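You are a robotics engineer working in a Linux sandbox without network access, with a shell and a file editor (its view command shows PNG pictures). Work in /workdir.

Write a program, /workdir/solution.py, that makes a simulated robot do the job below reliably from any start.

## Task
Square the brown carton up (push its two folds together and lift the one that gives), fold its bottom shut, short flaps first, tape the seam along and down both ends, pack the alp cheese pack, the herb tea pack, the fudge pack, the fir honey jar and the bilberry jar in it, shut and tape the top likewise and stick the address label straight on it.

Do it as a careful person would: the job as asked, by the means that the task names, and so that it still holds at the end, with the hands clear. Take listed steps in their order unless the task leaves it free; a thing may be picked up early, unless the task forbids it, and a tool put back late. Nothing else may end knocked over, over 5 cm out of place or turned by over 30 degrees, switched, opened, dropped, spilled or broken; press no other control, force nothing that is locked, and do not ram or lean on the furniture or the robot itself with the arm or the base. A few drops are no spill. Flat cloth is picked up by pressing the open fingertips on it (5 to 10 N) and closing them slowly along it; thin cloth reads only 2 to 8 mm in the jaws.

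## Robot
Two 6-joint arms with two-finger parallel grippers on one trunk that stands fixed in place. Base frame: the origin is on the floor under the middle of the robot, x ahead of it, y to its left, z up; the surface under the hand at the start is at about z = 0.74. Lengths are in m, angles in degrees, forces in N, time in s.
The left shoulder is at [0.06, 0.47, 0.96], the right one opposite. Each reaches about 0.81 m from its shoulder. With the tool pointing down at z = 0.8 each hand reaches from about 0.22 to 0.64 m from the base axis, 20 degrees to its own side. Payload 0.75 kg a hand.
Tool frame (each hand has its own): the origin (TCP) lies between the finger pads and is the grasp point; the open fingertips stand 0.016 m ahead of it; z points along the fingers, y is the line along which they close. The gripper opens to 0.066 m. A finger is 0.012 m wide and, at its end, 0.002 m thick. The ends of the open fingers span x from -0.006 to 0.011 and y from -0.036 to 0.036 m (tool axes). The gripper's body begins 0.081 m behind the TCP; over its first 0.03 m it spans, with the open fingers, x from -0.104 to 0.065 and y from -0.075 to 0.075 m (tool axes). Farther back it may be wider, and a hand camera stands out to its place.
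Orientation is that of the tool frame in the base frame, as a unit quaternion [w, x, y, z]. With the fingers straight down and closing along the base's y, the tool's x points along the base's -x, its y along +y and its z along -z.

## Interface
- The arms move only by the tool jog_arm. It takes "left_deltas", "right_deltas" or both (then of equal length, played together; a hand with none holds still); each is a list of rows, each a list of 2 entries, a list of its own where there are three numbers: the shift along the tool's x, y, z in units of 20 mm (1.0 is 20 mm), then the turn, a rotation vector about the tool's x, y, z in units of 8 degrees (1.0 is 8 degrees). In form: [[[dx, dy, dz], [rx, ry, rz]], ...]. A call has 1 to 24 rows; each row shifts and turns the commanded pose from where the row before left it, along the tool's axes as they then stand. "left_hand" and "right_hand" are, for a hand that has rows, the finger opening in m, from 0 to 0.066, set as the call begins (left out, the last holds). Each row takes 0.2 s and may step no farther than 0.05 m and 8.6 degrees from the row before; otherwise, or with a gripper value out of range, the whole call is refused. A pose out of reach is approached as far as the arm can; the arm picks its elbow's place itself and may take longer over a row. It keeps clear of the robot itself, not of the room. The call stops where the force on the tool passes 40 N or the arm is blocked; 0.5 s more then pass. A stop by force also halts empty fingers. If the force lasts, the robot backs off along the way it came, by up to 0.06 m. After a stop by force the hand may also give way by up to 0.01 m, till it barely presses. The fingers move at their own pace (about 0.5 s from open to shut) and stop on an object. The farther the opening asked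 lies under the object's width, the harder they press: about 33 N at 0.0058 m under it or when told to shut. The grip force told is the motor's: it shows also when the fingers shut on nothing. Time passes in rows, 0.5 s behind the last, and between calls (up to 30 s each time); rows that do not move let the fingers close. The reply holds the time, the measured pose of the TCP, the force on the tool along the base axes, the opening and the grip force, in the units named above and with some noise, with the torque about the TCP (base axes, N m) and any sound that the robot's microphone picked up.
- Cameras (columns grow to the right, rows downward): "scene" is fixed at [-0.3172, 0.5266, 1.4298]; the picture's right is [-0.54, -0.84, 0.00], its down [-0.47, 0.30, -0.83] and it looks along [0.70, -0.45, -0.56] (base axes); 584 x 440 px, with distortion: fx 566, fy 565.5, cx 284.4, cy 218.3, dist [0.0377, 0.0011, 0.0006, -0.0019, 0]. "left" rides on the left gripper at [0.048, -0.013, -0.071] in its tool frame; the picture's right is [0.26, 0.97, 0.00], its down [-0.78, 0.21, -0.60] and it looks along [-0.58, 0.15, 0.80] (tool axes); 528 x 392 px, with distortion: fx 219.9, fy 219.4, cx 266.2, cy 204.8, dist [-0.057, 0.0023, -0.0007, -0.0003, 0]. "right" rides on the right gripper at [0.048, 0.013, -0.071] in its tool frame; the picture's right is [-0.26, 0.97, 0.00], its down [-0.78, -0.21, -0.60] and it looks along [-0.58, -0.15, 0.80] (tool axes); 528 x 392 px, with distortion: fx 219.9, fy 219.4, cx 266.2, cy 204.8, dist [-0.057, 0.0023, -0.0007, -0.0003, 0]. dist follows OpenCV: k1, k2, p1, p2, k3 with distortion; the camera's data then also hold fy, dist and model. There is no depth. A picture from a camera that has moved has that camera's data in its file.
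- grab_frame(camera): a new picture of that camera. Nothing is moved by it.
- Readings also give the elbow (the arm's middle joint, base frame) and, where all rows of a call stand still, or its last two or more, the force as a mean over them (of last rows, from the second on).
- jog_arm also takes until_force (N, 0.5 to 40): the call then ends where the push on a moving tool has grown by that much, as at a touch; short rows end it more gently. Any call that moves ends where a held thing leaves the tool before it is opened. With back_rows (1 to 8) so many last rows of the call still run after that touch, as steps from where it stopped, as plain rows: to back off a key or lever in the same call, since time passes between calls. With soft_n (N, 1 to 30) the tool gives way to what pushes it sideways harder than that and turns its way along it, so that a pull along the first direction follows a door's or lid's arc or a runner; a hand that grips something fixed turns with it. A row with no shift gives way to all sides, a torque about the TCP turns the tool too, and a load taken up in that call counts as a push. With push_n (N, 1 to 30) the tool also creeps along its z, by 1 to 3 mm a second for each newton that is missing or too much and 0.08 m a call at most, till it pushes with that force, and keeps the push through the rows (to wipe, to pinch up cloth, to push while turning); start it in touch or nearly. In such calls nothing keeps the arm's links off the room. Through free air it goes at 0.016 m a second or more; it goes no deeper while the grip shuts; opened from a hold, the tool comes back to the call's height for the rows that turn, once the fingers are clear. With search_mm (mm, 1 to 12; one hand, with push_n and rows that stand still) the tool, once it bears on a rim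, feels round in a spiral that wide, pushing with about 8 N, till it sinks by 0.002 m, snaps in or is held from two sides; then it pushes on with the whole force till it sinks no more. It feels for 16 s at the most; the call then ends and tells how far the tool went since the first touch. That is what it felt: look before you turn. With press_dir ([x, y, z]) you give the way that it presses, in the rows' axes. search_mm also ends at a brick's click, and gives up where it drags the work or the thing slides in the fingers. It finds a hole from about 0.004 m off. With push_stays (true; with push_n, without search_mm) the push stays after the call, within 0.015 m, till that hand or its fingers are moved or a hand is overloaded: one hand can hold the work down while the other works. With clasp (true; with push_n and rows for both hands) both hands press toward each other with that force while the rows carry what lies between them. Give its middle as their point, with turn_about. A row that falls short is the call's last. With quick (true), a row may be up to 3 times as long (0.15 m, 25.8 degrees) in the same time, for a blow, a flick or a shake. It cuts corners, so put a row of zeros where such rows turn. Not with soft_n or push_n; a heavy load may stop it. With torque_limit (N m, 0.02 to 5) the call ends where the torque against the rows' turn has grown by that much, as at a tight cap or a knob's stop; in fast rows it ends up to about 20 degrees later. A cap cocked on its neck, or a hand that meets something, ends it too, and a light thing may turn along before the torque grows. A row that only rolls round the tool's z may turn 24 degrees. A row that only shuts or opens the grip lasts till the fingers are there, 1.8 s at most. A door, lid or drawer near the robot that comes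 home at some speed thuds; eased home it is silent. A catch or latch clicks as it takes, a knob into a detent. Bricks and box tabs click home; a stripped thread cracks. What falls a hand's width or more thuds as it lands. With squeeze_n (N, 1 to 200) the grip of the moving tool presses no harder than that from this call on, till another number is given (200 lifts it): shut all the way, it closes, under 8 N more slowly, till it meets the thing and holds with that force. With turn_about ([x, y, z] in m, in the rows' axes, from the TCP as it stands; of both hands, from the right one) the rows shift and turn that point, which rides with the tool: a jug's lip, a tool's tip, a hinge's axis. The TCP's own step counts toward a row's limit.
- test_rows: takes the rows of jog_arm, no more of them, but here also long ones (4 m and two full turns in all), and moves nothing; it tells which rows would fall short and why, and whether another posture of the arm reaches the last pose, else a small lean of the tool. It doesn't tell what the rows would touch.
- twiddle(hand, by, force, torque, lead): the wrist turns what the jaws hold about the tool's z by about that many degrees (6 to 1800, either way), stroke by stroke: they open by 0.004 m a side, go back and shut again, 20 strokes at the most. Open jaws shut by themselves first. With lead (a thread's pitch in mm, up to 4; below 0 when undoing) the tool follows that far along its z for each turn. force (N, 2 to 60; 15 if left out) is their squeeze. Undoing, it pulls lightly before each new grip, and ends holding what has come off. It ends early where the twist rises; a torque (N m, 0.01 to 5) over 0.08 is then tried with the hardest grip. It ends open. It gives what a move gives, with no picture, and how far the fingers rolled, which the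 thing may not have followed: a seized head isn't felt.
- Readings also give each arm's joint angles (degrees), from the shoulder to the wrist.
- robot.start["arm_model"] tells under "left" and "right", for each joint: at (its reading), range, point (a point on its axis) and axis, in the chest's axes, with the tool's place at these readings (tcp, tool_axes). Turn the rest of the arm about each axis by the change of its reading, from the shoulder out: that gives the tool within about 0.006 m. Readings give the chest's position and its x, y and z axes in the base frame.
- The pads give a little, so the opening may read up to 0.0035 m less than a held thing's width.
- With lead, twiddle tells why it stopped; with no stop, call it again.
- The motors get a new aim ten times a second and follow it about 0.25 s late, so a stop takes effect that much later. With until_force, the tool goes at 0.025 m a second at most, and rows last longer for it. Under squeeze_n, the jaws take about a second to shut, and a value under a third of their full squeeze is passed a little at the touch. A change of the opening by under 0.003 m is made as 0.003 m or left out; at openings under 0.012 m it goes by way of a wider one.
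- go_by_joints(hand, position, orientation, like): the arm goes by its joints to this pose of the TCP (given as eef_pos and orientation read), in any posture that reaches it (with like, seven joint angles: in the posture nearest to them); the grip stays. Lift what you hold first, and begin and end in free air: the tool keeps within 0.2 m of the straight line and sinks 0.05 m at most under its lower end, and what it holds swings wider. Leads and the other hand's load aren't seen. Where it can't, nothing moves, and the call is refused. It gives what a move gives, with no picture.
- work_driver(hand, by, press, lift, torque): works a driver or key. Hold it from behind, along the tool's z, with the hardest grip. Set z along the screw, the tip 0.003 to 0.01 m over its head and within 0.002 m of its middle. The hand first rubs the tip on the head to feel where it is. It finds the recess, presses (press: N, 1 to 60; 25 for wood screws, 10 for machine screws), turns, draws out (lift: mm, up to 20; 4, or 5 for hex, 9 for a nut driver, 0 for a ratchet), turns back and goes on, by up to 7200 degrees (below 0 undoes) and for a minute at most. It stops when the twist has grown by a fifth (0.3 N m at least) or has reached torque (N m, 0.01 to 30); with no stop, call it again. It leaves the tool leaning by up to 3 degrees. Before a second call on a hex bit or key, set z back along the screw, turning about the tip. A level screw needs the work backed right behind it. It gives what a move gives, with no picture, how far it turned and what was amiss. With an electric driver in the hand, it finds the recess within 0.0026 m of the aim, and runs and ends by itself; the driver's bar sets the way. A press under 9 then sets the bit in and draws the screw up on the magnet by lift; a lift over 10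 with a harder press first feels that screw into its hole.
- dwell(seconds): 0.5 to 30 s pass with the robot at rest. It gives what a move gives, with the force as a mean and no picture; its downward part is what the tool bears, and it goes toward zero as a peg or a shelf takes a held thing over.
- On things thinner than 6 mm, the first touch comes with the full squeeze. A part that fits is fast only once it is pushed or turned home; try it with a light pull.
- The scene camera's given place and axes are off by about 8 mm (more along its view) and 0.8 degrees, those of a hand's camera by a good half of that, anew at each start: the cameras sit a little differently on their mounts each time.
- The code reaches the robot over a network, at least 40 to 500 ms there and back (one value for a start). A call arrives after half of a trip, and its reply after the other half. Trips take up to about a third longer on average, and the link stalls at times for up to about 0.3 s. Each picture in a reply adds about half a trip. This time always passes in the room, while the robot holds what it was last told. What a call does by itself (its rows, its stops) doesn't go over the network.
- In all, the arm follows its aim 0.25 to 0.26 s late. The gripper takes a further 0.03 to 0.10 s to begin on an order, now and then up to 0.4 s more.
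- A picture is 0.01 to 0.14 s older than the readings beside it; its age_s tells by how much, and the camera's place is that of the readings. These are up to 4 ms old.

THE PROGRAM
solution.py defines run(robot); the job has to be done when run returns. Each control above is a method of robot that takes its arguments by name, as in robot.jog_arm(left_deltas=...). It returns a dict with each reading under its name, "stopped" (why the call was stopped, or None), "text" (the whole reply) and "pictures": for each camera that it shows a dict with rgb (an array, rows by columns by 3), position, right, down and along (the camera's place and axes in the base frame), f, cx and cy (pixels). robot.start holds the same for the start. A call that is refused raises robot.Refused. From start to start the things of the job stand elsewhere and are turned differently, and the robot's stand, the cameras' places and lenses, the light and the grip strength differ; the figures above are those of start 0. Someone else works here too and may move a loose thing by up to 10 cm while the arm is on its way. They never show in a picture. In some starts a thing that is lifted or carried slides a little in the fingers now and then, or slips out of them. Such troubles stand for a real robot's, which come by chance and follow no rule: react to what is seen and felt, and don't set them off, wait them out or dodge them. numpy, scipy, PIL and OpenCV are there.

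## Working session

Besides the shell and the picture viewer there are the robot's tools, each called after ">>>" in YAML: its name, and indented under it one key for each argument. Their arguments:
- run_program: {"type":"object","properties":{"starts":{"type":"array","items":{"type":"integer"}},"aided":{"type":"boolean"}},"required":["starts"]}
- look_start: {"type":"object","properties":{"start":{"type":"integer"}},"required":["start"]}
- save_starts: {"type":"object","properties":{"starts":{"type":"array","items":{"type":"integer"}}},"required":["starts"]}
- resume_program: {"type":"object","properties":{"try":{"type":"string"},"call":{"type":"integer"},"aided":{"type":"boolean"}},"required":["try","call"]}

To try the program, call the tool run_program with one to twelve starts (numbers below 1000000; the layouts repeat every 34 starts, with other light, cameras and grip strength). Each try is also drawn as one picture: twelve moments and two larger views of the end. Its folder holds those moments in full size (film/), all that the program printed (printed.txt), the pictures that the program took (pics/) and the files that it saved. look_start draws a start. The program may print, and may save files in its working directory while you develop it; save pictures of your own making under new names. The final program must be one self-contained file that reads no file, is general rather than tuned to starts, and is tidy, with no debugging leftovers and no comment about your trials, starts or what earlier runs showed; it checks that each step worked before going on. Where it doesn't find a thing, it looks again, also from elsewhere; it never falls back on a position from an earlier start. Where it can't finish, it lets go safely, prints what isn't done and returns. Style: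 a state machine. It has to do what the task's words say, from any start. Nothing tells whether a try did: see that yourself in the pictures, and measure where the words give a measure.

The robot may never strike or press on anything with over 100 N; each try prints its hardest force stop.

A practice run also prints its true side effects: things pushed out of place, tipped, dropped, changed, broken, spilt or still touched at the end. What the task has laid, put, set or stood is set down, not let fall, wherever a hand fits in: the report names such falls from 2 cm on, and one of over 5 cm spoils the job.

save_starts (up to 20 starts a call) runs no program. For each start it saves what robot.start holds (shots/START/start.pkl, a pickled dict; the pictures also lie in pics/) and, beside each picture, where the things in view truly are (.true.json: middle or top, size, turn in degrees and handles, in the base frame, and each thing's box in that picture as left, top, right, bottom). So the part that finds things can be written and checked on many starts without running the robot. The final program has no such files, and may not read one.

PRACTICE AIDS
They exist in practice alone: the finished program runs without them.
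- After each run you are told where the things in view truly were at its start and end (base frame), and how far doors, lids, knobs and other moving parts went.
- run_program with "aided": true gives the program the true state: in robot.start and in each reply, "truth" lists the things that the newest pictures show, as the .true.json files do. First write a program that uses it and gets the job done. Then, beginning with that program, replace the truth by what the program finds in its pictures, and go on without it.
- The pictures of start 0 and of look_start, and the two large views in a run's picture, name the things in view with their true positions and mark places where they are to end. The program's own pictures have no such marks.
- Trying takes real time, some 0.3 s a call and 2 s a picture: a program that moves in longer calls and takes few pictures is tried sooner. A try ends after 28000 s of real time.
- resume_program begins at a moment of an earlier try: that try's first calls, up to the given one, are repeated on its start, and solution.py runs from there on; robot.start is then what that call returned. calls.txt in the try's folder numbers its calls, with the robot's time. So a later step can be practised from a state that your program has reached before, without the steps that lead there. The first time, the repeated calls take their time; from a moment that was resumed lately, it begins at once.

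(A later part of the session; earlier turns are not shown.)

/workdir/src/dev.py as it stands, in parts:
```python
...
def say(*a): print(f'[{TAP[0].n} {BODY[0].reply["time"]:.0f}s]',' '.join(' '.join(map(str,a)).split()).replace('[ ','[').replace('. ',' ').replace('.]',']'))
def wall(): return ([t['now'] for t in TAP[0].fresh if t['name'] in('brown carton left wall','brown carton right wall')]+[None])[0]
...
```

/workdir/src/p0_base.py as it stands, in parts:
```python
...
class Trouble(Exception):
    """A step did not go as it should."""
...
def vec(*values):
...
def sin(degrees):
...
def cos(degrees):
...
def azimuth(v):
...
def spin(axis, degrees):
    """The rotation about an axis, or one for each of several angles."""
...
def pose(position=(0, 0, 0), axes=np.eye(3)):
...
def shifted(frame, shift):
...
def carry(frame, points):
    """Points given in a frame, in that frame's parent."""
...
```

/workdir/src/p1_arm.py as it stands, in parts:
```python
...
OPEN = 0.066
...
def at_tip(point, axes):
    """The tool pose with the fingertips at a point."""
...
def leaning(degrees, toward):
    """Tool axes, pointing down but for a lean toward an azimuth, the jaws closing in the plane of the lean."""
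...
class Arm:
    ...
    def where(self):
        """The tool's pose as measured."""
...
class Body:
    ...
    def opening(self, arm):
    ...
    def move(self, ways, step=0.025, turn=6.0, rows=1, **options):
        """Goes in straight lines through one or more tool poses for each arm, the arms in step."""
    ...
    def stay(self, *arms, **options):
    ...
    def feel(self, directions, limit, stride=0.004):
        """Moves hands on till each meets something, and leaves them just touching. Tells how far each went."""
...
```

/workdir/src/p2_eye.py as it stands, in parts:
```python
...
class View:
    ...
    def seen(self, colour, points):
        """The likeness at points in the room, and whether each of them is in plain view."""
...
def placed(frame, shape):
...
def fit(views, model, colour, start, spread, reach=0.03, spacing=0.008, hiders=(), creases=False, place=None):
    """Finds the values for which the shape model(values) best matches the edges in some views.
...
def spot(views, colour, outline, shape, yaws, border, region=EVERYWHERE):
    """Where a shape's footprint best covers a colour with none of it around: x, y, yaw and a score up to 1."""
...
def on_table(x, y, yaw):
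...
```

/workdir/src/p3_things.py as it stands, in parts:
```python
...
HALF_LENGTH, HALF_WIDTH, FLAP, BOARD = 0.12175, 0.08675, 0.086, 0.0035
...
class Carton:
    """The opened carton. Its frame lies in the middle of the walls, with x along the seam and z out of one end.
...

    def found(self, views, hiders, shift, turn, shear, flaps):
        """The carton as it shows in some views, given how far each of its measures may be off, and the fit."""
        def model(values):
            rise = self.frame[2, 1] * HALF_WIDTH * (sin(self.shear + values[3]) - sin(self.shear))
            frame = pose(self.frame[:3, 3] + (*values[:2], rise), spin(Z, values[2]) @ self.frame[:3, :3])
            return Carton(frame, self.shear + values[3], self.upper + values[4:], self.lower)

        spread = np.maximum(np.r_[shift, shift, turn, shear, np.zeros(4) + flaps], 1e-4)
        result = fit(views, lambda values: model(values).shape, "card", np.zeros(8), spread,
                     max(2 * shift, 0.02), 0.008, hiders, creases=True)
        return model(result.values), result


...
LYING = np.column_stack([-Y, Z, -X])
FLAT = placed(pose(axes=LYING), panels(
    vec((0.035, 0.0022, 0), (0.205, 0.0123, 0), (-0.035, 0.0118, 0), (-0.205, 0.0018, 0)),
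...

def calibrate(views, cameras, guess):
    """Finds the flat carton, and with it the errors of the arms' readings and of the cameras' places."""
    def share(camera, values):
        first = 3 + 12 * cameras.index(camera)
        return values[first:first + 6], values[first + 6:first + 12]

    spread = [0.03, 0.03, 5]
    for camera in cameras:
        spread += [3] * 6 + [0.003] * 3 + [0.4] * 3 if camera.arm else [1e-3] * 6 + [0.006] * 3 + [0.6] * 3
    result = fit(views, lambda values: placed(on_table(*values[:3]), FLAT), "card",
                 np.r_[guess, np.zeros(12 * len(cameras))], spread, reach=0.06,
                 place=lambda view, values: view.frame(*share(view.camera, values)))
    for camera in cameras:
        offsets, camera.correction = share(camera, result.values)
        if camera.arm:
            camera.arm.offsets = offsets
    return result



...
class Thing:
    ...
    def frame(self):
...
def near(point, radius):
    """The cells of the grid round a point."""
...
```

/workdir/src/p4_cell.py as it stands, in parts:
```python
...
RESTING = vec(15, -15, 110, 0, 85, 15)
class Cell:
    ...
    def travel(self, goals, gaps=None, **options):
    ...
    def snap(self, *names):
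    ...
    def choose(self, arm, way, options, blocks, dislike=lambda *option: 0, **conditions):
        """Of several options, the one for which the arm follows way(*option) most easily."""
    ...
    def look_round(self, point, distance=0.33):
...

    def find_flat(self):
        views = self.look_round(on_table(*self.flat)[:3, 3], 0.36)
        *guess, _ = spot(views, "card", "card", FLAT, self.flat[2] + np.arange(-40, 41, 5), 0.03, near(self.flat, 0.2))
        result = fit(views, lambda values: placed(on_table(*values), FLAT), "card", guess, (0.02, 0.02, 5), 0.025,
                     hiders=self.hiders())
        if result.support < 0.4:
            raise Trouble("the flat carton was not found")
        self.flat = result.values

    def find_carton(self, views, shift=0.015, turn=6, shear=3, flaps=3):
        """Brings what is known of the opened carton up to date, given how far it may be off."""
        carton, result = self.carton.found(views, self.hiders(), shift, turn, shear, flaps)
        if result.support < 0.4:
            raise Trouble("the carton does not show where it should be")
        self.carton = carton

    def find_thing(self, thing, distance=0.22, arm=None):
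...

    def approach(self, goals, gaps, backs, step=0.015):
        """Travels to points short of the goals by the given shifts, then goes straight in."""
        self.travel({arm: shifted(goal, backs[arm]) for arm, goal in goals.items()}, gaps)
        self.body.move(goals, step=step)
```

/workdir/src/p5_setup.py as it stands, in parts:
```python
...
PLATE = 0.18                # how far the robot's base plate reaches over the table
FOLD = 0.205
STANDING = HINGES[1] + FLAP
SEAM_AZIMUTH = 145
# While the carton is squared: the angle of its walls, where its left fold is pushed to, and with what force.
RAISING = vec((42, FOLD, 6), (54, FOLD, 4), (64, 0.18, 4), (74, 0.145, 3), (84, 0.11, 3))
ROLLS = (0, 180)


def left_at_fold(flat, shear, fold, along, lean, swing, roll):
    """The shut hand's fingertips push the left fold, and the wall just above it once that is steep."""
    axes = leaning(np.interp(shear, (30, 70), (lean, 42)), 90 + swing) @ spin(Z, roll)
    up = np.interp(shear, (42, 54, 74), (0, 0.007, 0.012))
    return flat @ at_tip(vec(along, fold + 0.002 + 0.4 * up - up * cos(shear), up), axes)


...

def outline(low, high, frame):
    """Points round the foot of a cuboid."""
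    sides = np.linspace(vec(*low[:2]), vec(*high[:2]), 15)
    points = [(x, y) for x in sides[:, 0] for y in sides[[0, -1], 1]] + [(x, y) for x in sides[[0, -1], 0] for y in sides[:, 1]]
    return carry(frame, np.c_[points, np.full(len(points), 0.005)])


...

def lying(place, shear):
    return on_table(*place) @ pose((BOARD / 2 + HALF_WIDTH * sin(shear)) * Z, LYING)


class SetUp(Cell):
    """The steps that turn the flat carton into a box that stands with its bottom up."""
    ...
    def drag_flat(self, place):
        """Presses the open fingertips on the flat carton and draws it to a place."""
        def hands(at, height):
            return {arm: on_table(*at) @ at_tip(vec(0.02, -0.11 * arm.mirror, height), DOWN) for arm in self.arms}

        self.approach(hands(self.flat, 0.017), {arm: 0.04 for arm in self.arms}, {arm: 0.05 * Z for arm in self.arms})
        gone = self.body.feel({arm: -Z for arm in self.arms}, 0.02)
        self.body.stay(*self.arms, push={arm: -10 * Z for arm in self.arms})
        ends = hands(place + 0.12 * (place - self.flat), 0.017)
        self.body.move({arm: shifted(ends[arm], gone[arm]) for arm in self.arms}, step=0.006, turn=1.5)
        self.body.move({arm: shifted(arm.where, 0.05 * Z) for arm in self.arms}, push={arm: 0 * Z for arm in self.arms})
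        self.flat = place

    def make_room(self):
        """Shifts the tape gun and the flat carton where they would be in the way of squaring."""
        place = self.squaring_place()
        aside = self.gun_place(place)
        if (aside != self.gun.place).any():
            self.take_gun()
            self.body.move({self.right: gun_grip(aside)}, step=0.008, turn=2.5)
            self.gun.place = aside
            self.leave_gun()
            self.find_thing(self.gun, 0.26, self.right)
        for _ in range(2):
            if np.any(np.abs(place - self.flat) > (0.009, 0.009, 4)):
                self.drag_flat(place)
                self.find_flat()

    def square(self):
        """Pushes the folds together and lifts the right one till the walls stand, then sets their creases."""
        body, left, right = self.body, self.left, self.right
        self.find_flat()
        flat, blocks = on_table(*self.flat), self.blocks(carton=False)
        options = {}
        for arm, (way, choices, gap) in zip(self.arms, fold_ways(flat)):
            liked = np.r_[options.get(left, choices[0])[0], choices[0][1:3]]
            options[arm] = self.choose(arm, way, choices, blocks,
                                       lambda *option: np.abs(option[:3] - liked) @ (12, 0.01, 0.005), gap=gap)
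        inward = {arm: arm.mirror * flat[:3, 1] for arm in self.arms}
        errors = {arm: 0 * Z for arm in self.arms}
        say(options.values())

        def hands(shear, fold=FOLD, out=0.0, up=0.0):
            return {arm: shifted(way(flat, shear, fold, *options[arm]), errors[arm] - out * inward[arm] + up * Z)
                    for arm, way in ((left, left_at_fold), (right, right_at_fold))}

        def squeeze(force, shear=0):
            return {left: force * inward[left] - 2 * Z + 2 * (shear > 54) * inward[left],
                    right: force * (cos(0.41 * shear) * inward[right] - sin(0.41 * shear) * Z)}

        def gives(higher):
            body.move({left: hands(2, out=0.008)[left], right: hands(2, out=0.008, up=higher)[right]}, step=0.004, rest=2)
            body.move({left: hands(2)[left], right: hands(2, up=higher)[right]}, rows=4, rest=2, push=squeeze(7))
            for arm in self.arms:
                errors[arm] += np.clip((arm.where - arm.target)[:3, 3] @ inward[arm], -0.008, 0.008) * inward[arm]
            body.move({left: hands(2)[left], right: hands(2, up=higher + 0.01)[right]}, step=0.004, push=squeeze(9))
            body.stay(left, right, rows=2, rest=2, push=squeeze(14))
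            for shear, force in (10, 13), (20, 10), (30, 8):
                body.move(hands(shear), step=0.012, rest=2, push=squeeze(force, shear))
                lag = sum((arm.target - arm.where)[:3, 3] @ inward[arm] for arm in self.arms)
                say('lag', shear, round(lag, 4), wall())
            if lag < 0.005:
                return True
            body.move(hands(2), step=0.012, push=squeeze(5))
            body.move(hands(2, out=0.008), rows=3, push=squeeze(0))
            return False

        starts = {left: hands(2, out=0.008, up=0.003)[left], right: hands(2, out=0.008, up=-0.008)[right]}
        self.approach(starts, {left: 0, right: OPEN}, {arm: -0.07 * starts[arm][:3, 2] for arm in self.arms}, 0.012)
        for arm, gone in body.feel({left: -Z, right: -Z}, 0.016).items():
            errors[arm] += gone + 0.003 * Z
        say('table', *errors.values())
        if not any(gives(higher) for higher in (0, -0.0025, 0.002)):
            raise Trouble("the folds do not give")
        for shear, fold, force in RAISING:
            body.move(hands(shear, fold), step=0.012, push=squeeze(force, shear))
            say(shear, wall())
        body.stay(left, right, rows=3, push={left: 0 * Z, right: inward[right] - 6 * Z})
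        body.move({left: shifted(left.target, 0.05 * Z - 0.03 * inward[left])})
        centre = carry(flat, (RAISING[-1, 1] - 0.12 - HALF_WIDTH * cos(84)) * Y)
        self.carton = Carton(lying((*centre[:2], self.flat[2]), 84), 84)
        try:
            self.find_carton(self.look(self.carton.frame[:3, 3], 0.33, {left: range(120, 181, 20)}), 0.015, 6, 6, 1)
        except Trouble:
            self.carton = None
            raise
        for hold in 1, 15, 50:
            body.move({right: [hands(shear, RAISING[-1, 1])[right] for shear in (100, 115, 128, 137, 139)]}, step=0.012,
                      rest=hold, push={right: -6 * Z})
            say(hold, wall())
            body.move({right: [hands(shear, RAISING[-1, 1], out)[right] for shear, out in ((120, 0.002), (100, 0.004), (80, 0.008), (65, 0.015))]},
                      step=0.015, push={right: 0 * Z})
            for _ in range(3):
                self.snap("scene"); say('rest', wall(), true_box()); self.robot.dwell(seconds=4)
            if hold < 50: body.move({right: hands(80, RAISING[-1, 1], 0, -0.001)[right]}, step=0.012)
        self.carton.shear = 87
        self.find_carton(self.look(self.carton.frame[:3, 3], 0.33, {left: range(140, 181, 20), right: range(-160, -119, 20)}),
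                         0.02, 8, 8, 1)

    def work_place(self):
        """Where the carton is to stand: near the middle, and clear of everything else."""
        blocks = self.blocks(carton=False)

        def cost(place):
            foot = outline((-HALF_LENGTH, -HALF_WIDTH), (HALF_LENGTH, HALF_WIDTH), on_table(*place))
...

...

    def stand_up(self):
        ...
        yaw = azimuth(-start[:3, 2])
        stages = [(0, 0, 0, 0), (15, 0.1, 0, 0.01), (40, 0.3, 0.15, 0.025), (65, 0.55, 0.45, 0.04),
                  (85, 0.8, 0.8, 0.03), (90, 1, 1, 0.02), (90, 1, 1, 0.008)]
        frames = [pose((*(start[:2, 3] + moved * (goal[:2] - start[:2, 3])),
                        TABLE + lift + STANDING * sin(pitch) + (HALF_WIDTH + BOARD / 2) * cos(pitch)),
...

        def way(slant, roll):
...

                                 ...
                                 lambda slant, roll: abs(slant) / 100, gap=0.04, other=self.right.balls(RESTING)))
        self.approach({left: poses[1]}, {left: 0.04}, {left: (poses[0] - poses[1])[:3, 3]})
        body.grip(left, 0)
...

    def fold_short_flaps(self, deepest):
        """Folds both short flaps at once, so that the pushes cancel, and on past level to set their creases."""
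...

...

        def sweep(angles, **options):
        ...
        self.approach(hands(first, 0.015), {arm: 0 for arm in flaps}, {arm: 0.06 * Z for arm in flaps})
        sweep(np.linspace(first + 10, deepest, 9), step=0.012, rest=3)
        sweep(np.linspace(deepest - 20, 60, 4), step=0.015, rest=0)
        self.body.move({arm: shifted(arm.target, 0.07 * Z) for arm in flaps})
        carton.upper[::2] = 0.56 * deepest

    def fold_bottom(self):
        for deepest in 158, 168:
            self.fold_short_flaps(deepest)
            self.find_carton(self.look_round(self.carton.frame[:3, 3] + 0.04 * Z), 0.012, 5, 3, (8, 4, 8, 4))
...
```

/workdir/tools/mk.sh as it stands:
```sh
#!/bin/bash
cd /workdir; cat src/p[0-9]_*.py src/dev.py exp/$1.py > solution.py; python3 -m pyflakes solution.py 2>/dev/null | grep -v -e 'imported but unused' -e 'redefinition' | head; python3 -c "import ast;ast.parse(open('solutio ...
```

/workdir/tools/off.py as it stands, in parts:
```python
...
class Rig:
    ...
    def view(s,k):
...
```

```bash
cd /workdir; for r in 029 030 031 032; do echo "# $r"; grep -v '^\s*$' runs/${r}_start1/printed.txt | cut -c1-175 | head -22; done; ls runs/031_start1/pics runs/032_start1/pics runs/043_start1/pics | grep png | tr '\n' ' '
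```

```text
# 029
start n 156 s,lat,z [-0.003  0.     0.01 ] g 19.0 rel [0.142 0.021 0.145] F [-2. -6.  7.] box [ 0.355 -0.08   0.881] [-0.  0. -1.] 90.3 90.3 
left off n 157 s,lat,z [-0.003  0.001  0.01 ] g 18.0 rel [0.141 0.021 0.146] F [-1. -4.  6.] box [ 0.355 -0.08   0.881] [-0.  0. -1.] 90.3 90.3 
left away n 159 s,lat,z [-0.002  0.001  0.01 ] g 18.0 rel [0.141 0.022 0.146] F [-1. -3.  5.] box [ 0.354 -0.08   0.881] [-0.  0. -1.] 90.3 90.3 
0.06 n 160 s,lat,z [ 0.047 -0.004  0.01 ] g 25.0 rel [0.141 0.027 0.146] F [-2.  3.  3.] box [ 0.356 -0.078  0.881] [-0.  0. -1.] 90.3 90.3  heard:rip
0.12 n 161 s,lat,z [ 0.109 -0.001  0.009] g 38.0 rel [0.141 0.025 0.147] F [-4.  4. -1.] box [ 0.355 -0.078  0.881] [-0.  0. -1.] 90.3 90.3  heard:rip, rip, rip
60 n 163 s,lat,z [ 0.122 -0.003  0.009] g 43.0 rel [0.14  0.026 0.147] F [-3.  5. -5.] box [ 0.355 -0.078  0.881] [-0.  0. -1.] 90.3 90.3 
30 n 164 s,lat,z [ 0.128 -0.002  0.005] g 49.0 rel [0.14  0.027 0.148] F [-3.  3. -6.] box [ 0.355 -0.078  0.881] [-0.  0. -1.] 90.3 90.3 
0 n 165 s,lat,z [ 0.132 -0.001  0.   ] g 54.0 rel [0.141 0.027 0.146] F [ 1. -1. -2.] box [ 0.357 -0.078  0.881] [-0.  0. -1.] 90.3 90.3 
down n 167 s,lat,z [ 0.135 -0.002 -0.036] g 54.0 rel [0.14  0.027 0.147] F [ 2. -1. -2.] box [ 0.359 -0.079  0.881] [-0.  0. -1.] 90.3 90.3 
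# 030
start n 161 s,lat,z [-0.002  0.001  0.01 ] g 18.0 rel [0.141 0.022 0.145] F [-1. -4.  5.] box [ 0.354 -0.08   0.881] [-0.  0. -1.] 90.3 90.3 
[  41.7621   25.5908   74.6107   40.3775   61.4271 -162.3352] [ 64.3625  -5.4902 121.0213   7.3406  31.458  -27.2267]
held n 164 s,lat,z [0.   0.   0.01] g 18.0 rel [0.141 0.023 0.145] F [-1. -2.  3.] box [ 0.354 -0.08   0.881] [-0.  0. -1.] 90.3 90.3 
[164] |l p=[0.381 -0.007 0.951] e=[-1 1 -4] [0 1 -0] F=[5 -3 22] g=0.0 |r p=[0.332 -0.056 1.152] e=[-4 -1 -8] [-1 -0 -0] F=[2 2 3] g=0.022
0.06 n 166 s,lat,z [ 0.047 -0.002  0.01 ] g 26.0 rel [0.141 0.026 0.146] F [-2.  4.  2.] box [ 0.354 -0.08   0.881] [-0.  0. -1.] 90.3 90.3  heard:rip, rip
0.12 n 167 s,lat,z [0.112 0.001 0.009] g 38.0 rel [0.142 0.026 0.146] F [-3.  4. -2.] box [ 0.355 -0.08   0.881] [-0.  0. -1.] 90.3 90.3  heard:rip, rip, rip
60 n 168 s,lat,z [ 0.12  -0.002  0.009] g 44.0 rel [0.141 0.026 0.147] F [-4.  4. -4.] box [ 0.355 -0.08   0.881] [-0.  0. -1.] 90.3 90.3 
30 n 169 s,lat,z [ 0.12 -0.    0.01] g 51.0 rel [0.14  0.025 0.148] F [-4.  4. -4.] box [ 0.354 -0.08   0.881] [-0.  0. -1.] 90.3 90.3 
0 n 170 s,lat,z [0.118 0.    0.011] g 57.0 rel [0.14  0.026 0.148] F [ 0. -1. -1.] box [ 0.354 -0.08   0.881] [-0.  0. -1.] 90.3 90.3 
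-0.01 n 171 s,lat,z [0.11  0.002 0.011] g 60.0 rel [0.141 0.023 0.148] F [ 3. -2.  4.] box [ 0.355 -0.08   0.881] [-0.  0. -1.] 90.3 90.3 
-0.02 n 172 s,lat,z [0.102 0.001 0.01 ] g 63.0 rel [0.141 0.018 0.148] F [ 3. -2.  5.] box [ 0.355 -0.08   0.881] [-0.  0. -1.] 90.3 90.3 
-0.03 n 173 s,lat,z [0.094 0.001 0.009] g 65.0 rel [0.142 0.013 0.149] F [ 3. -1.  6.] box [ 0.355 -0.08   0.881] [-0.  0. -1.] 90.3 90.3  heard:rip
-0.04 n 174 s,lat,z [0.09  0.004 0.009] g 67.0 rel [0.141 0.01  0.15 ] F [2. 0. 8.] box [ 0.355 -0.08   0.881] [-0.  0. -1.] 90.3 90.3 
-0.05 n 175 s,lat,z [0.087 0.008 0.009] g 69.0 rel [0.141 0.006 0.15 ] F [ 2. -2.  9.] box [ 0.355 -0.08   0.881] [-0.  0. -1.] 90.3 90.2 
-0.06 n 176 s,lat,z [0.08  0.002 0.008] g 72.0 rel [ 0.146 -0.007  0.146] F [ 2. -2.  8.] box [ 0.355 -0.08   0.881] [-0.  0. -1.] 90.3 90.2 
-0.075 n 177 s,lat,z [ 0.073 -0.003  0.006] g 75.0 rel [ 0.15  -0.018  0.142] F [ 1. -3.  9.] box [ 0.355 -0.08   0.881] [-0.  0. -1.] 90.3 90.3  heard:rip
0.145 n 180 s,lat,z [0.092 0.001 0.006] g 73.0 rel [ 0.15  -0.023  0.14 ] F [-5.  3.  7.] box [ 0.354 -0.08   0.881] [-0.  0. -1.] 90.3 90.3 
0.16 n 181 s,lat,z [0.105 0.003 0.007] g 73.0 rel [ 0.149 -0.025  0.141] F [-5.  4.  8.] box [ 0.354 -0.08   0.881] [-0.  0. -1.] 90.3 90.3 
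0.175 n 182 s,lat,z [ 0.194 -0.028 -0.092] g 45.0 rel [0.159 0.056 0.123] F [-2.  3. -4.] box [ 0.354 -0.08   0.881] [-0.  0. -1.] 90.3 90.3  heard:snap
up n 183 s,lat,z [ 0.193 -0.026  0.014] g 41.0 rel [0.159 0.055 0.124] F [ 0.  0. -7.] box [ 0.354 -0.08   0.881] [-0.  0. -1.] 90.3 90.3 
up n 184 s,lat,z [-0.034  0.004  0.07 ] g 13.0 rel [0.14  0.046 0.149] F [ 2.  6. -9.] box [ 0.354 -0.08   0.881] [-0.  0. -1.] 90.3 90.3 
# 031
start n 169 s,lat,z [0.112 0.001 0.009] g 38.0 rel [0.142 0.026 0.146] F [-4.  4. -2.] box [ 0.355 -0.08   0.881] [-0.  0. -1.] 90.3 90.3  heard:rip, rip, rip
(0.128, 0.0125) n 170 s,lat,z [0.132 0.002 0.   ] g 41.0 rel [0.14  0.027 0.147] F [-3.  4. -6.] box [ 0.355 -0.08   0.881] [-0.  0. -1.] 90.3 90.3 
(0.136, 0.01) n 171 s,lat,z [ 0.14   0.002 -0.007] g 44.0 rel [0.14  0.027 0.148] F [-3.  4. -6.] box [ 0.355 -0.08   0.881] [-0.  0. -1.] 90.3 90.3 
(0.14, 0.003) n 172 s,lat,z [ 0.144  0.002 -0.013] g 47.0 rel [0.14  0.027 0.147] F [ 1.  0. -3.] box [ 0.355 -0.08   0.881] [-0.  0. -1.] 90.3 90.3 
(0.138, -0.005) n 173 s,lat,z [ 0.135 -0.    -0.014] g 50.0 rel [0.14  0.03  0.147] F [ 2. -0. -2.] box [ 0.355 -0.08   0.881] [-0.  0. -1.] 90.3 90.3 
(0.136, -0.012) n 174 s,lat,z [ 0.134  0.    -0.018] g 52.0 rel [0.139 0.032 0.147] F [ 2. -0. -1.] box [ 0.355 -0.08   0.881] [-0.  0. -1.] 90.3 90.3 
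(0.136, -0.02) n 175 s,lat,z [ 0.134  0.    -0.028] g 51.0 rel [0.137 0.037 0.148] F [ 4. -1. -2.] box [ 0.355 -0.08   0.881] [-0.  0. -1.] 90.3 90.3 
(0.136, -0.03) n 176 s,lat,z [ 0.133  0.001 -0.037] g 52.0 rel [0.136 0.036 0.149] F [ 5. -1. -2.] box [ 0.355 -0.08   0.881] [-0.  0. -1.] 90.3 90.2 
(0.136, -0.04) n 177 s,lat,z [ 0.132  0.001 -0.047] g 52.0 rel [0.136 0.036 0.15 ] F [ 4. -1. -1.] box [ 0.354 -0.08   0.881] [-0.  0. -1.] 90.3 90.2 
(0.136, -0.05) n 178 s,lat,z [ 0.132  0.001 -0.057] g 52.0 rel [0.136 0.037 0.15 ] F [ 4. -0. -2.] box [ 0.354 -0.08   0.881] [-0.  0. -1.] 90.3 90.2 
(0.136, -0.06) n 179 s,lat,z [ 0.132  0.001 -0.068] g 52.0 rel [0.136 0.037 0.15 ] F [ 4. -0. -1.] box [ 0.354 -0.08   0.881] [-0.  0. -1.] 90.3 90.2 
(0.136, -0.075) n 180 s,lat,z [ 0.133  0.    -0.083] g 51.0 rel [0.136 0.038 0.149] F [ 4.  0. -1.] box [ 0.354 -0.08   0.881] [-0.  0. -1.] 90.3 90.2 
0.14 n 181 s,lat,z [ 0.139  0.006 -0.083] g 50.0 rel [0.135 0.037 0.149] F [-4.  4. -5.] box [ 0.354 -0.08   0.881] [-0.  0. -1.] 90.3 90.2 
0.16 n 182 s,lat,z [ 0.162  0.008 -0.083] g 49.0 rel [0.135 0.038 0.149] F [-4.  4. -5.] box [ 0.354 -0.08   0.881] [-0.  0. -1.] 90.3 90.2 
up n 183 s,lat,z [0.167 0.007 0.025] g 48.0 rel [0.136 0.037 0.15 ] F [-1.  1. -8.] box [ 0.354 -0.08   0.881] [-0.  0. -1.] 90.3 90.2 
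up n 184 s,lat,z [-0.039  0.006  0.074] g 17.0 rel [0.137 0.039 0.148] F [  2.   6. -10.] box [ 0.354 -0.08   0.881] [-0.  0. -1.] 90.3 90.2  heard:snap
# 032
start n 178 s,lat,z [ 0.134  0.002 -0.039] g 51.0 rel [0.136 0.038 0.149] F [ 4. -1. -2.] box [ 0.354 -0.08   0.881] [-0.  0. -1.] 90.3 90.2 
(-0.03, 52, 6) n 179 s,lat,z [ 0.132 -0.001 -0.042] g 53.0 rel [0.133 0.045 0.15 ] F [ 1.  4. -5.] box [ 0.354 -0.08   0.881] [-0.  0. -1.] 90.3 90.2  heard:rip
(-0.01, 52, 6) n 180 s,lat,z [ 0.134 -0.002 -0.027] g 54.0 rel [0.133 0.047 0.149] F [ 4.  0. -8.] box [ 0.354 -0.08   0.881] [-0.  0. -1.] 90.3 90.2  heard:rip
(-0.045, 52, 6) n 181 s,lat,z [ 0.133 -0.002 -0.056] g 54.0 rel [0.133 0.046 0.15 ] F [ 7.  0. -2.] box [ 0.354 -0.08   0.881] [-0.  0. -1.] 90.3 90.2  heard:rip
(-0.045, 52, 9) n 182 s,lat,z [ 0.132 -0.006 -0.057] g 54.0 rel [0.135 0.048 0.148] F [ 9. -3. -3.] box [ 0.354 -0.079  0.881] [-0.  0. -1.] 90.3 90.2 
(-0.01, 52, 9) n 183 s,lat,z [ 0.134 -0.018 -0.028] g 53.0 rel [0.14  0.056 0.141] F [ 6.  0. -7.] box [ 0.355 -0.079  0.881] [-0.  0. -1.] 90.3 90.2  heard:rip
(-0.01, 70, 6) n 184 s,lat,z [ 0.135 -0.011 -0.033] g 68.0 rel [0.141 0.055 0.142] F [-1.  6. -3.] box [ 0.355 -0.079  0.881] [-0.  0. -1.] 90.3 90.2 
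(-0.045, 70, 6) n 185 s,lat,z [ 0.134 -0.009 -0.064] g 69.0 rel [0.139 0.053 0.144] F [ 7. -2. -2.] box [ 0.355 -0.079  0.881] [-0.  0. -1.] 90.3 90.2  heard:rip
up n 187 s,lat,z [ 0.171 -0.003  0.012] g 47.0 rel [0.14  0.054 0.142] F [-0.  1. -7.] box [ 0.355 -0.079  0.881] [-0.  0. -1.] 90.3 90.2 
up n 188 s,lat,z [0.025 0.003 0.035] g -2.0 rel [0.135 0.053 0.148] F [ 2.  6. -8.] box [ 0.355 -0.079  0.881] [-0.  0. -1.] 90.3 90.2  heard:snap, rip, snap
('down', 0) n 189 s,lat,z [0.004 0.006 0.009] g 3.0 rel [0.134 0.034 0.155] F [-2. -4. 10.] box [ 0.355 -0.079  0.881] [-0.  0. -1.] 90.3 90.2  heard:rip
('along', 0) n 190 s,lat,z [0.065 0.005 0.01 ] g 4.0 rel [0.134 0.033 0.156] F [-2. -4. 10.] box [ 0.355 -0.079  0.881] [-0.  0. -1.] 90.3 90.2  heard:rip, rip
up n 192 s,lat,z [0.002 0.008 0.032] g -17.0 rel [0.135 0.036 0.155] F [ 5.  6. -9.] box [ 0.355 -0.079  0.881] [-0.  0. -1.] 90.3 90.2 
('down', -20) n 193 s,lat,z [0.007 0.003 0.009] g -18.0 rel [0.138 0.042 0.151] F [-5. -6.  8.] box [ 0.355 -0.079  0.881] [-0.  0. -1.] 90.3 90.2  heard:snap, rip
('along', -20) n 194 s,lat,z [ 0.076 -0.001  0.009] g -18.0 rel [0.139 0.043 0.15 ] F [-4. -5.  7.] box [ 0.355 -0.079  0.881] [-0.  0. -1.] 90.3 90.2  heard:rip, rip
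up n 196 s,lat,z [0.002 0.005 0.03 ] g -31.0 rel [0.137 0.036 0.155] F [ 7.  6. -9.] box [ 0.355 -0.079  0.881] [-0.  0. -1.] 90.3 90.2 
('down', -35) n 197 s,lat,z [0.008 0.004 0.008] g -34.0 rel [0.139 0.045 0.151] F [-7. -7.  6.] box [ 0.355 -0.079  0.881] [-0.  0. -1.] 90.3 90.2  heard:snap, rip
('along', -35) n 198 s,lat,z [0.077 0.001 0.009] g -34.0 rel [0.138 0.047 0.15 ] F [-4. -5.  6.] box [ 0.355 -0.079  0.881] [-0.  0. -1.] 90.3 90.2  heard:rip, rip
Traceback (most recent call last):
215_scene.png 216_right.png 236_scene.png 237_left.png 226_scene.png 227_right.png 251_scene.png 296_scene.png 297_scene.png 301_left.png 302_scene.png 304_left.png 306_left.png 308_left.png 310_left.png 312_left.png 315_scene.png 317_right.png 319_right.png 321_right.png 323_right.png 327_left.png 328_scene.png 
```

View /workdir/runs/031_start1/film.png

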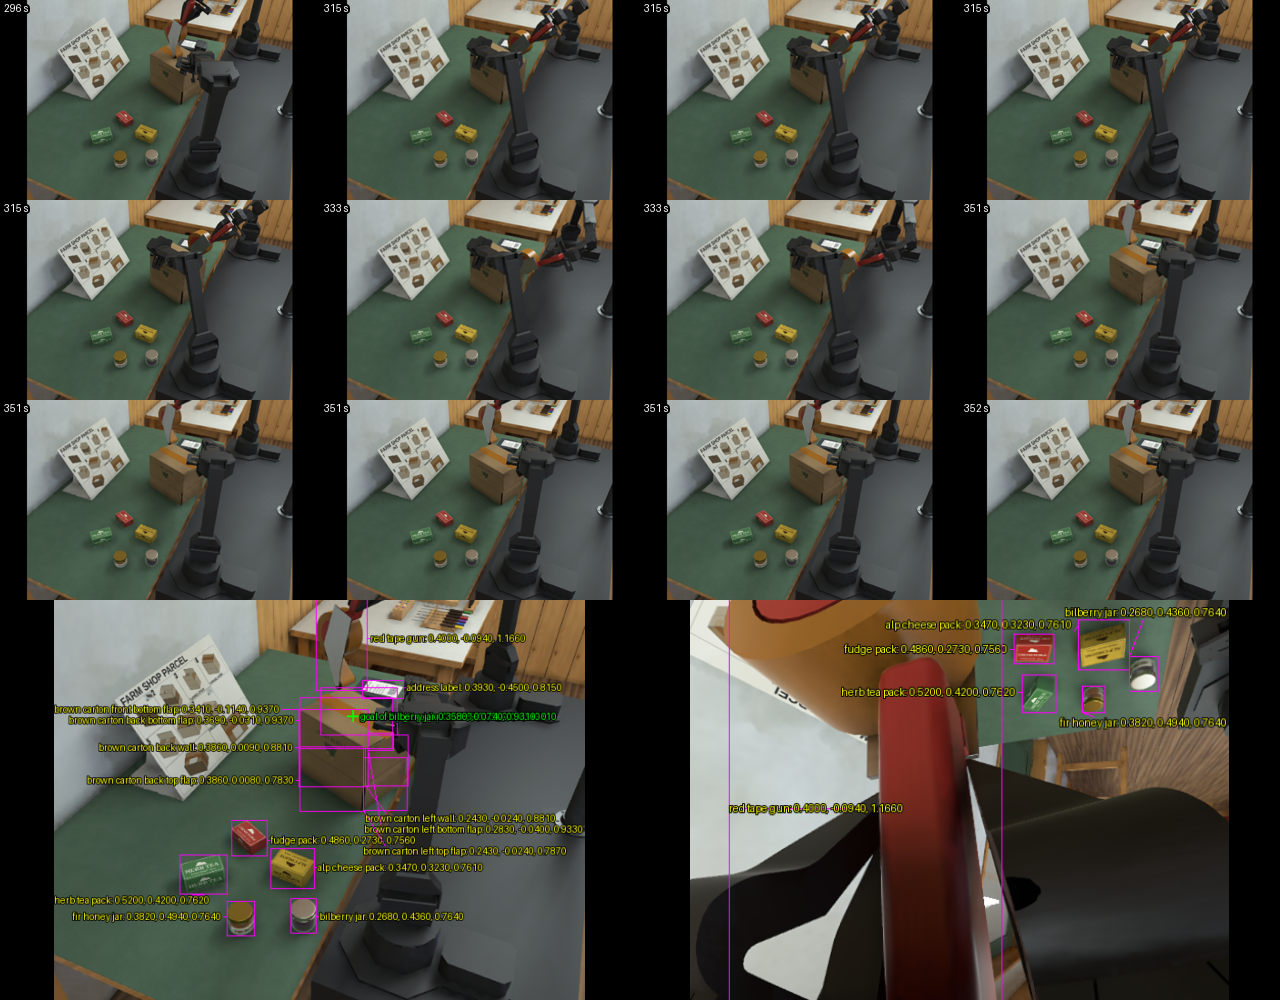

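```bash
cd /workdir; python - <<'EOF'
s=open('src/p3_things.py').read()
s=s.replace('''    def found(self, views, hiders, shift, turn, shear, flaps):''','''    def sought(self, views):
        """The carton shifted and turned to where it best covers the colour of card in some views."""
        shape, centre = self.shape, self.frame[:3, 3]
        marks = (shape[:, None, 0] + vec(*itertools.product((0.05, 0.5, 0.95), repeat=2)) @ shape[:, 1:]).reshape(-1, 3)
        shifts = vec(*itertools.product(*[np.arange(-0.15, 0.16, 0.015)] * 2, [0]))
        turns = spin(Z, np.arange(-48, 49, 8))
        points = centre + shifts[:, None, None] + (marks - centre) @ np.swapaxes(turns, 1, 2)
        score = sum(np.where(clear, like, 0.7).mean(2) for like, clear in (view.seen("card", points) for view in views))
        shift, turn = np.unravel_index(score.argmax(), score.shape)
        return replace(self, frame=pose(centre + shifts[shift], turns[turn] @ self.frame[:3, :3]))

    def found(self, views, hiders, shift, turn, shear, flaps):''')
open('src/p3_things.py','w').write(s)

s=open('src/p4_cell.py').read()
s=s.replace('''        carton, result = self.carton.found(views, self.hiders(), shift, turn, shear, flaps)
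        if result.support < 0.4:
            raise Trouble("the carton does not show where it should be")
        self.carton = carton
''','''        fits = [self.carton.found(views, self.hiders(), shift, turn, shear, flaps)]
        for wide in True, False:
            carton, result = max(fits, key=lambda pair: pair[1].support)
            if result.support < 0.65:
                fits.append((self.carton.sought(views) if wide else carton).found(views, self.hiders(), 0.015, 6, shear, flaps))
        carton, result = max(fits, key=lambda pair: pair[1].support)
        if result.support < 0.42:
            raise Trouble("the carton does not show where it should be")
        self.carton = carton

    def confirm(self, name, shape, colour, *but):
        """Checks, from where the hands are, that a thing still is where it was seen."""
        result = fit(self.snap("left", "right", "scene"), lambda values: placed(pose((*values, 0)), shape), colour,
                     (0, 0), (0.003, 0.003), 0.012, hiders=self.hiders(*but))
        say('confirm', name, result.values, round(result.support, 2), result.marks)
        if result.marks > 20 and result.support < 0.3:
            raise Trouble(f"the {name} has been moved")
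''')
s=s.replace('''    def approach(self, goals, gaps, backs, step=0.015):
        """Travels to points short of the goals by the given shifts, then goes straight in."""
        self.travel({arm: shifted(goal, backs[arm]) for arm, goal in goals.items()}, gaps)
        self.body.move(goals, step=step)
''','''    def confirm_carton(self):
        self.confirm("carton", self.carton.shape if self.carton else placed(on_table(*self.flat), FLAT), "card")

    def approach(self, goals, gaps, backs, check=None, step=0.015):
        """Travels to points short of the goals by the given shifts, makes a last check, then goes straight in."""
        self.travel({arm: shifted(goal, backs[arm]) for arm, goal in goals.items()}, gaps)
        if check:
            check()
        self.body.move(goals, step=step)
''')
a=s.index('    def find_flat(self):'); b=s.index('    def find_carton(')
s=s[:a]+'''    def find_lying(self):
        """Finds the carton as it lies on one of its walls, flat or opened by any angle."""
        centre = self.carton.frame[:3, 3] if self.carton else on_table(*self.flat)[:3, 3]
        views, best, self.carton = self.look_round(centre, 0.36), 0.42, self.carton and replace(self.carton)
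        for shear in ([self.carton.shear] if self.carton else []) + [0, 20, 45, 70]:
            if shear:
                guess = Carton(lying((*centre[:2], self.flat[2]), shear), shear).sought(views)
                carton, result = guess.found(views, self.hiders(), 0.015, 6, 8, 1)
                carton, result = carton.found(views, self.hiders(), 0.008, 3, 4, 1)
                middle = carry(carton.frame, (FOLD - 0.12 - HALF_WIDTH * cos(carton.shear)) * X)
                flat = vec(*middle[:2], azimuth(-carton.frame[:3, 2]))
            else:
                *guess, _ = spot(views, "card", "card", FLAT, self.flat[2] + np.arange(-40, 41, 5), 0.03, near(centre, 0.25))
                result = fit(views, lambda values: placed(on_table(*values), FLAT), "card", guess, (0.02, 0.02, 5), 0.025,
                             hiders=self.hiders())
                carton, flat = None, result.values
                say('flat', flat, round(result.support, 2))
            if result.support > best:
                best, self.carton, self.flat = result.support, carton, flat
            if best > 0.6:
                break
        if best == 0.42:
            raise Trouble("the carton was not found")

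'''+s[b:]
s=s.replace("views, best, self.carton = self.look_round(centre, 0.36), 0.42, self.carton and replace(self.carton)","views, best = self.look_round(centre, 0.36), 0.42")
open('src/p4_cell.py','w').write(s)

s=open('src/p3_things.py').read()
s=s.replace('''FLAT = placed(''','''FOLD = 0.205                # from the middle of the flat carton to either fold
FLAT = placed(''')
s=s.replace('''def calibrate(''','''def lying(place, shear):
    return on_table(*place) @ pose((BOARD / 2 + HALF_WIDTH * sin(shear)) * Z, LYING)


def calibrate(''')
open('src/p3_things.py','w').write(s)

s=open('src/p5_setup.py').read()
s=s.replace('FOLD = 0.205\n','').replace('''def lying(place, shear):
    return on_table(*place) @ pose((BOARD / 2 + HALF_WIDTH * sin(shear)) * Z, LYING)


''','').replace('self.find_flat()','self.find_lying()')
s=s.replace('''# While the carton is squared: the angle of its walls, where its left fold is pushed to, and with what force.
RAISING = vec((42, FOLD, 6), (54, FOLD, 4), (64, 0.18, 4), (74, 0.145, 3), (84, 0.11, 3))
''','')
a=s.index('def left_at_fold('); b=s.index('def outline(')
s=s[:a]+'''def left_fold(flat, shear):
    """Where the left fold is pushed to as the walls rise, which keeps the right one within reach."""
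    return FOLD - np.interp(shear, (54, 64, 84), (0, 0.25, 1)) * np.clip(flat[1, 3] + 0.095, 0, 0.095)


def left_at_fold(flat, shear, fold, along, lean, swing, roll):
    """The shut hand's fingertips push the left fold, and the wall just above it once that is steep."""
    axes = leaning(np.interp(shear, (30, 70), (lean, 42)), 90 + swing) @ spin(Z, roll)
    up = np.interp(shear, (42, 54, 74), (0, 0.007, 0.012))
    return flat @ at_tip(vec(along, fold + 0.002 + 0.4 * up - up * cos(shear), up), axes)


def right_at_fold(flat, shear, fold, along, swing, late_swing, roll):
    """The open hand's outer finger bears on the right fold, in the notch that opens between its two walls."""
    axes = leaning(np.interp(shear, (20, 75), (15, 38)), np.interp(shear, (30, 90), (swing, late_swing)) - 90)
    edge = vec(along, fold - 0.24 - 0.17 * cos(shear), 0.004 + 0.17 * sin(shear))
    return flat @ at_tip(edge + OPEN / 2 * axes[:, 1] * np.sign(axes[2, 1]), axes @ spin(Z, roll))


def fold_ways(flat):
    """For either hand: its way while the carton is squared as a function of its options, those, and its opening."""
    stages = [(shear, left_fold(flat, shear)) for shear in (2, 30, 54, 64, 84, 110, 137)]
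    return [(lambda *option: [left_at_fold(flat, *stage, *option) for stage in [(2, FOLD + 0.008)] + stages[:-2]],
             list(itertools.product((0, -0.025, 0.025), (35, 26, 18), (0, -20, 20), ROLLS)), 0),
            (lambda *option: [right_at_fold(flat, *stage, *option) for stage in [(0, FOLD - 0.008)] + stages],
             list(itertools.product((0, -0.02, 0.02, -0.036, 0.036), (0, -15, 15), (0, -20), ROLLS)), OPEN)]


'''+s[b:]
a=s.index('    def square(self):'); b=s.index('    def work_place(self):')
s=s[:a]+'''    def square(self):
        """Pushes the folds together and lifts the right one till the walls stand, then sets their creases."""
        body, left, right = self.body, self.left, self.right
        self.find_lying()
        opened = self.carton.shear if self.carton else 2
        if opened > 87:
            return
        flat, blocks, options = on_table(*self.flat), self.blocks(carton=False), {}
        for arm, (way, choices, gap) in zip(self.arms, fold_ways(flat)):
            liked = np.r_[options.get(left, choices[0])[0], choices[0][1:3]]
            options[arm] = self.choose(arm, way, choices, blocks,
                                       lambda *option: np.abs(option[:3] - liked) @ (12, 0.01, 0.005), gap=gap)
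        inward = {arm: arm.mirror * flat[:3, 1] for arm in self.arms}
        errors = {arm: 0 * Z for arm in self.arms}
        say(options.values())

        def hands(shear, out=0.0, up=(0, 0)):
            fold = FOLD + left_fold(flat, shear) - left_fold(flat, opened)
            return {arm: shifted(way(flat, shear, fold, *options[arm]), errors[arm] - out * inward[arm] + lift * Z)
                    for arm, way, lift in zip(self.arms, (left_at_fold, right_at_fold), up)}

        def squeeze(force, shear=0):
            return {left: (force + 2 * (shear > 54)) * inward[left] - 2 * Z,
                    right: force * (cos(0.41 * shear) * inward[right] - sin(0.41 * shear) * Z)}

        def touch(higher):
            body.move(hands(opened, 0.008, (0, higher)), step=0.004, rest=2)
            body.move(hands(opened, 0, (0, higher)), rows=4, rest=2, push=squeeze(7 if opened < 15 else 3, opened))
            for arm in self.arms:
                errors[arm] += np.clip((arm.where - arm.target)[:3, 3] @ inward[arm], -0.008, 0.008) * inward[arm]

        def gives(higher):
            touch(higher)
            body.move(hands(opened, 0, (0, higher + 0.01)), step=0.004, push=squeeze(9))
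            body.stay(left, right, rows=2, rest=2, push=squeeze(14))
            for shear, force in (15, 12), (30, 8):
                body.move(hands(shear), step=0.012, rest=2, push=squeeze(force, shear))
            lag = sum((arm.target - arm.where)[:3, 3] @ inward[arm] for arm in self.arms)
            say('lag', round(lag, 4), wall())
            if lag > 0.007:
                body.move(hands(opened), step=0.012, push=squeeze(5))
                body.move(hands(opened, 0.008), rows=3, push=squeeze(0))
            return lag <= 0.007

        starts = hands(opened, 0.008, (0.003, -0.007 if opened == 2 else 0))
        self.approach(starts, {left: 0, right: OPEN}, {arm: -0.07 * starts[arm][:3, 2] for arm in self.arms},
                      self.confirm_carton, 0.012)
        if opened == 2:
            for arm, gone in body.feel({left: -Z, right: -Z}, 0.016).items():
                errors[arm] += gone + 0.003 * Z
            say('table', *errors.values())
            if max(errors[left][2], errors[right][2]) > 0.0055:
                raise Trouble("a finger came down on the carton")
        if opened >= 15:
            touch(0)
        elif not any(gives(higher) for higher in (-0.001, -0.003, 0.001)):
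            raise Trouble("the folds do not give")
        for shear, force in (42, 6), (54, 4), (64, 4), (74, 3), (84, 3):
            if shear > opened:
                body.move(hands(shear), step=0.012, rest=0, push=squeeze(force, shear))
        body.stay(left, right, rows=3, push={left: 0 * Z, right: inward[right] - 6 * Z})
        body.move({left: shifted(left.target, 0.05 * Z - 0.03 * inward[left])})
        centre = carry(flat, (FOLD - 0.12 + left_fold(flat, 90) - left_fold(flat, opened)) * Y)
        self.carton = Carton(lying((*centre[:2], self.flat[2]), 90))
        self.travel({left: RESTING})
        body.move({right: [hands(shear)[right] for shear in (100, 115, 128, 137)]}, step=0.012,
                  rest=10 if opened < 70 else 20, push={right: -5 * Z})
        body.move({right: [hands(shear, 0, (0, up))[right] for shear, up in ((122, 0.001), (106, 0.003), (92, 0.012), (82, 0.04))]},
                  step=0.015, push={right: 0 * Z})
        return "square"

'''+s[b:]
s=s.replace('''        stages = [(0, 0, 0, 0), (15, 0.1, 0, 0.01), (40, 0.3, 0.15, 0.025), (65, 0.55, 0.45, 0.04),
                  (85, 0.8, 0.8, 0.03), (90, 1, 1, 0.02), (90, 1, 1, 0.008)]
''','''        stages = [(0, 0, 0, 0), (15, 0.1, 0, 0.01), (28, 0.2, 0.07, 0.02), (40, 0.3, 0.15, 0.025), (53, 0.42, 0.3, 0.035),
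                  (65, 0.55, 0.45, 0.04), (85, 0.8, 0.8, 0.03), (90, 1, 1, 0.02), (90, 1, 1, 0.008)]
''')
s=s.replace("self.approach({left: poses[1]}, {left: 0.04}, {left: (poses[0] - poses[1])[:3, 3]})","self.approach({left: poses[1]}, {left: 0.04}, {left: (poses[0] - poses[1])[:3, 3]}, self.confirm_carton)")
s=s.replace("{arm: 0.05 * Z for arm in self.arms})\n        gone","{arm: 0.05 * Z for arm in self.arms},\n                      self.confirm_carton)\n        gone")
s=s.replace("sweep(np.linspace(first + 10, deepest, 9), step=0.012, rest=3)","sweep(np.linspace(first + 10, deepest, 9), step=0.012, rest=hold)").replace("def fold_short_flaps(self, deepest):","def fold_short_flaps(self, deepest, hold):")
s=s.replace("carton.upper[::2] = 0.56 * deepest","carton.upper[::2] = 88")
s=s.replace('''        for deepest in 158, 168:
            self.fold_short_flaps(deepest)''','''        for deepest, hold in (128, 40), (140, 40), (155, 40):
            self.fold_short_flaps(deepest, hold)''')
open('src/p5_setup.py','w').write(s)
EOF
bash tools/mk.sh j
```

```text
(no output)
```

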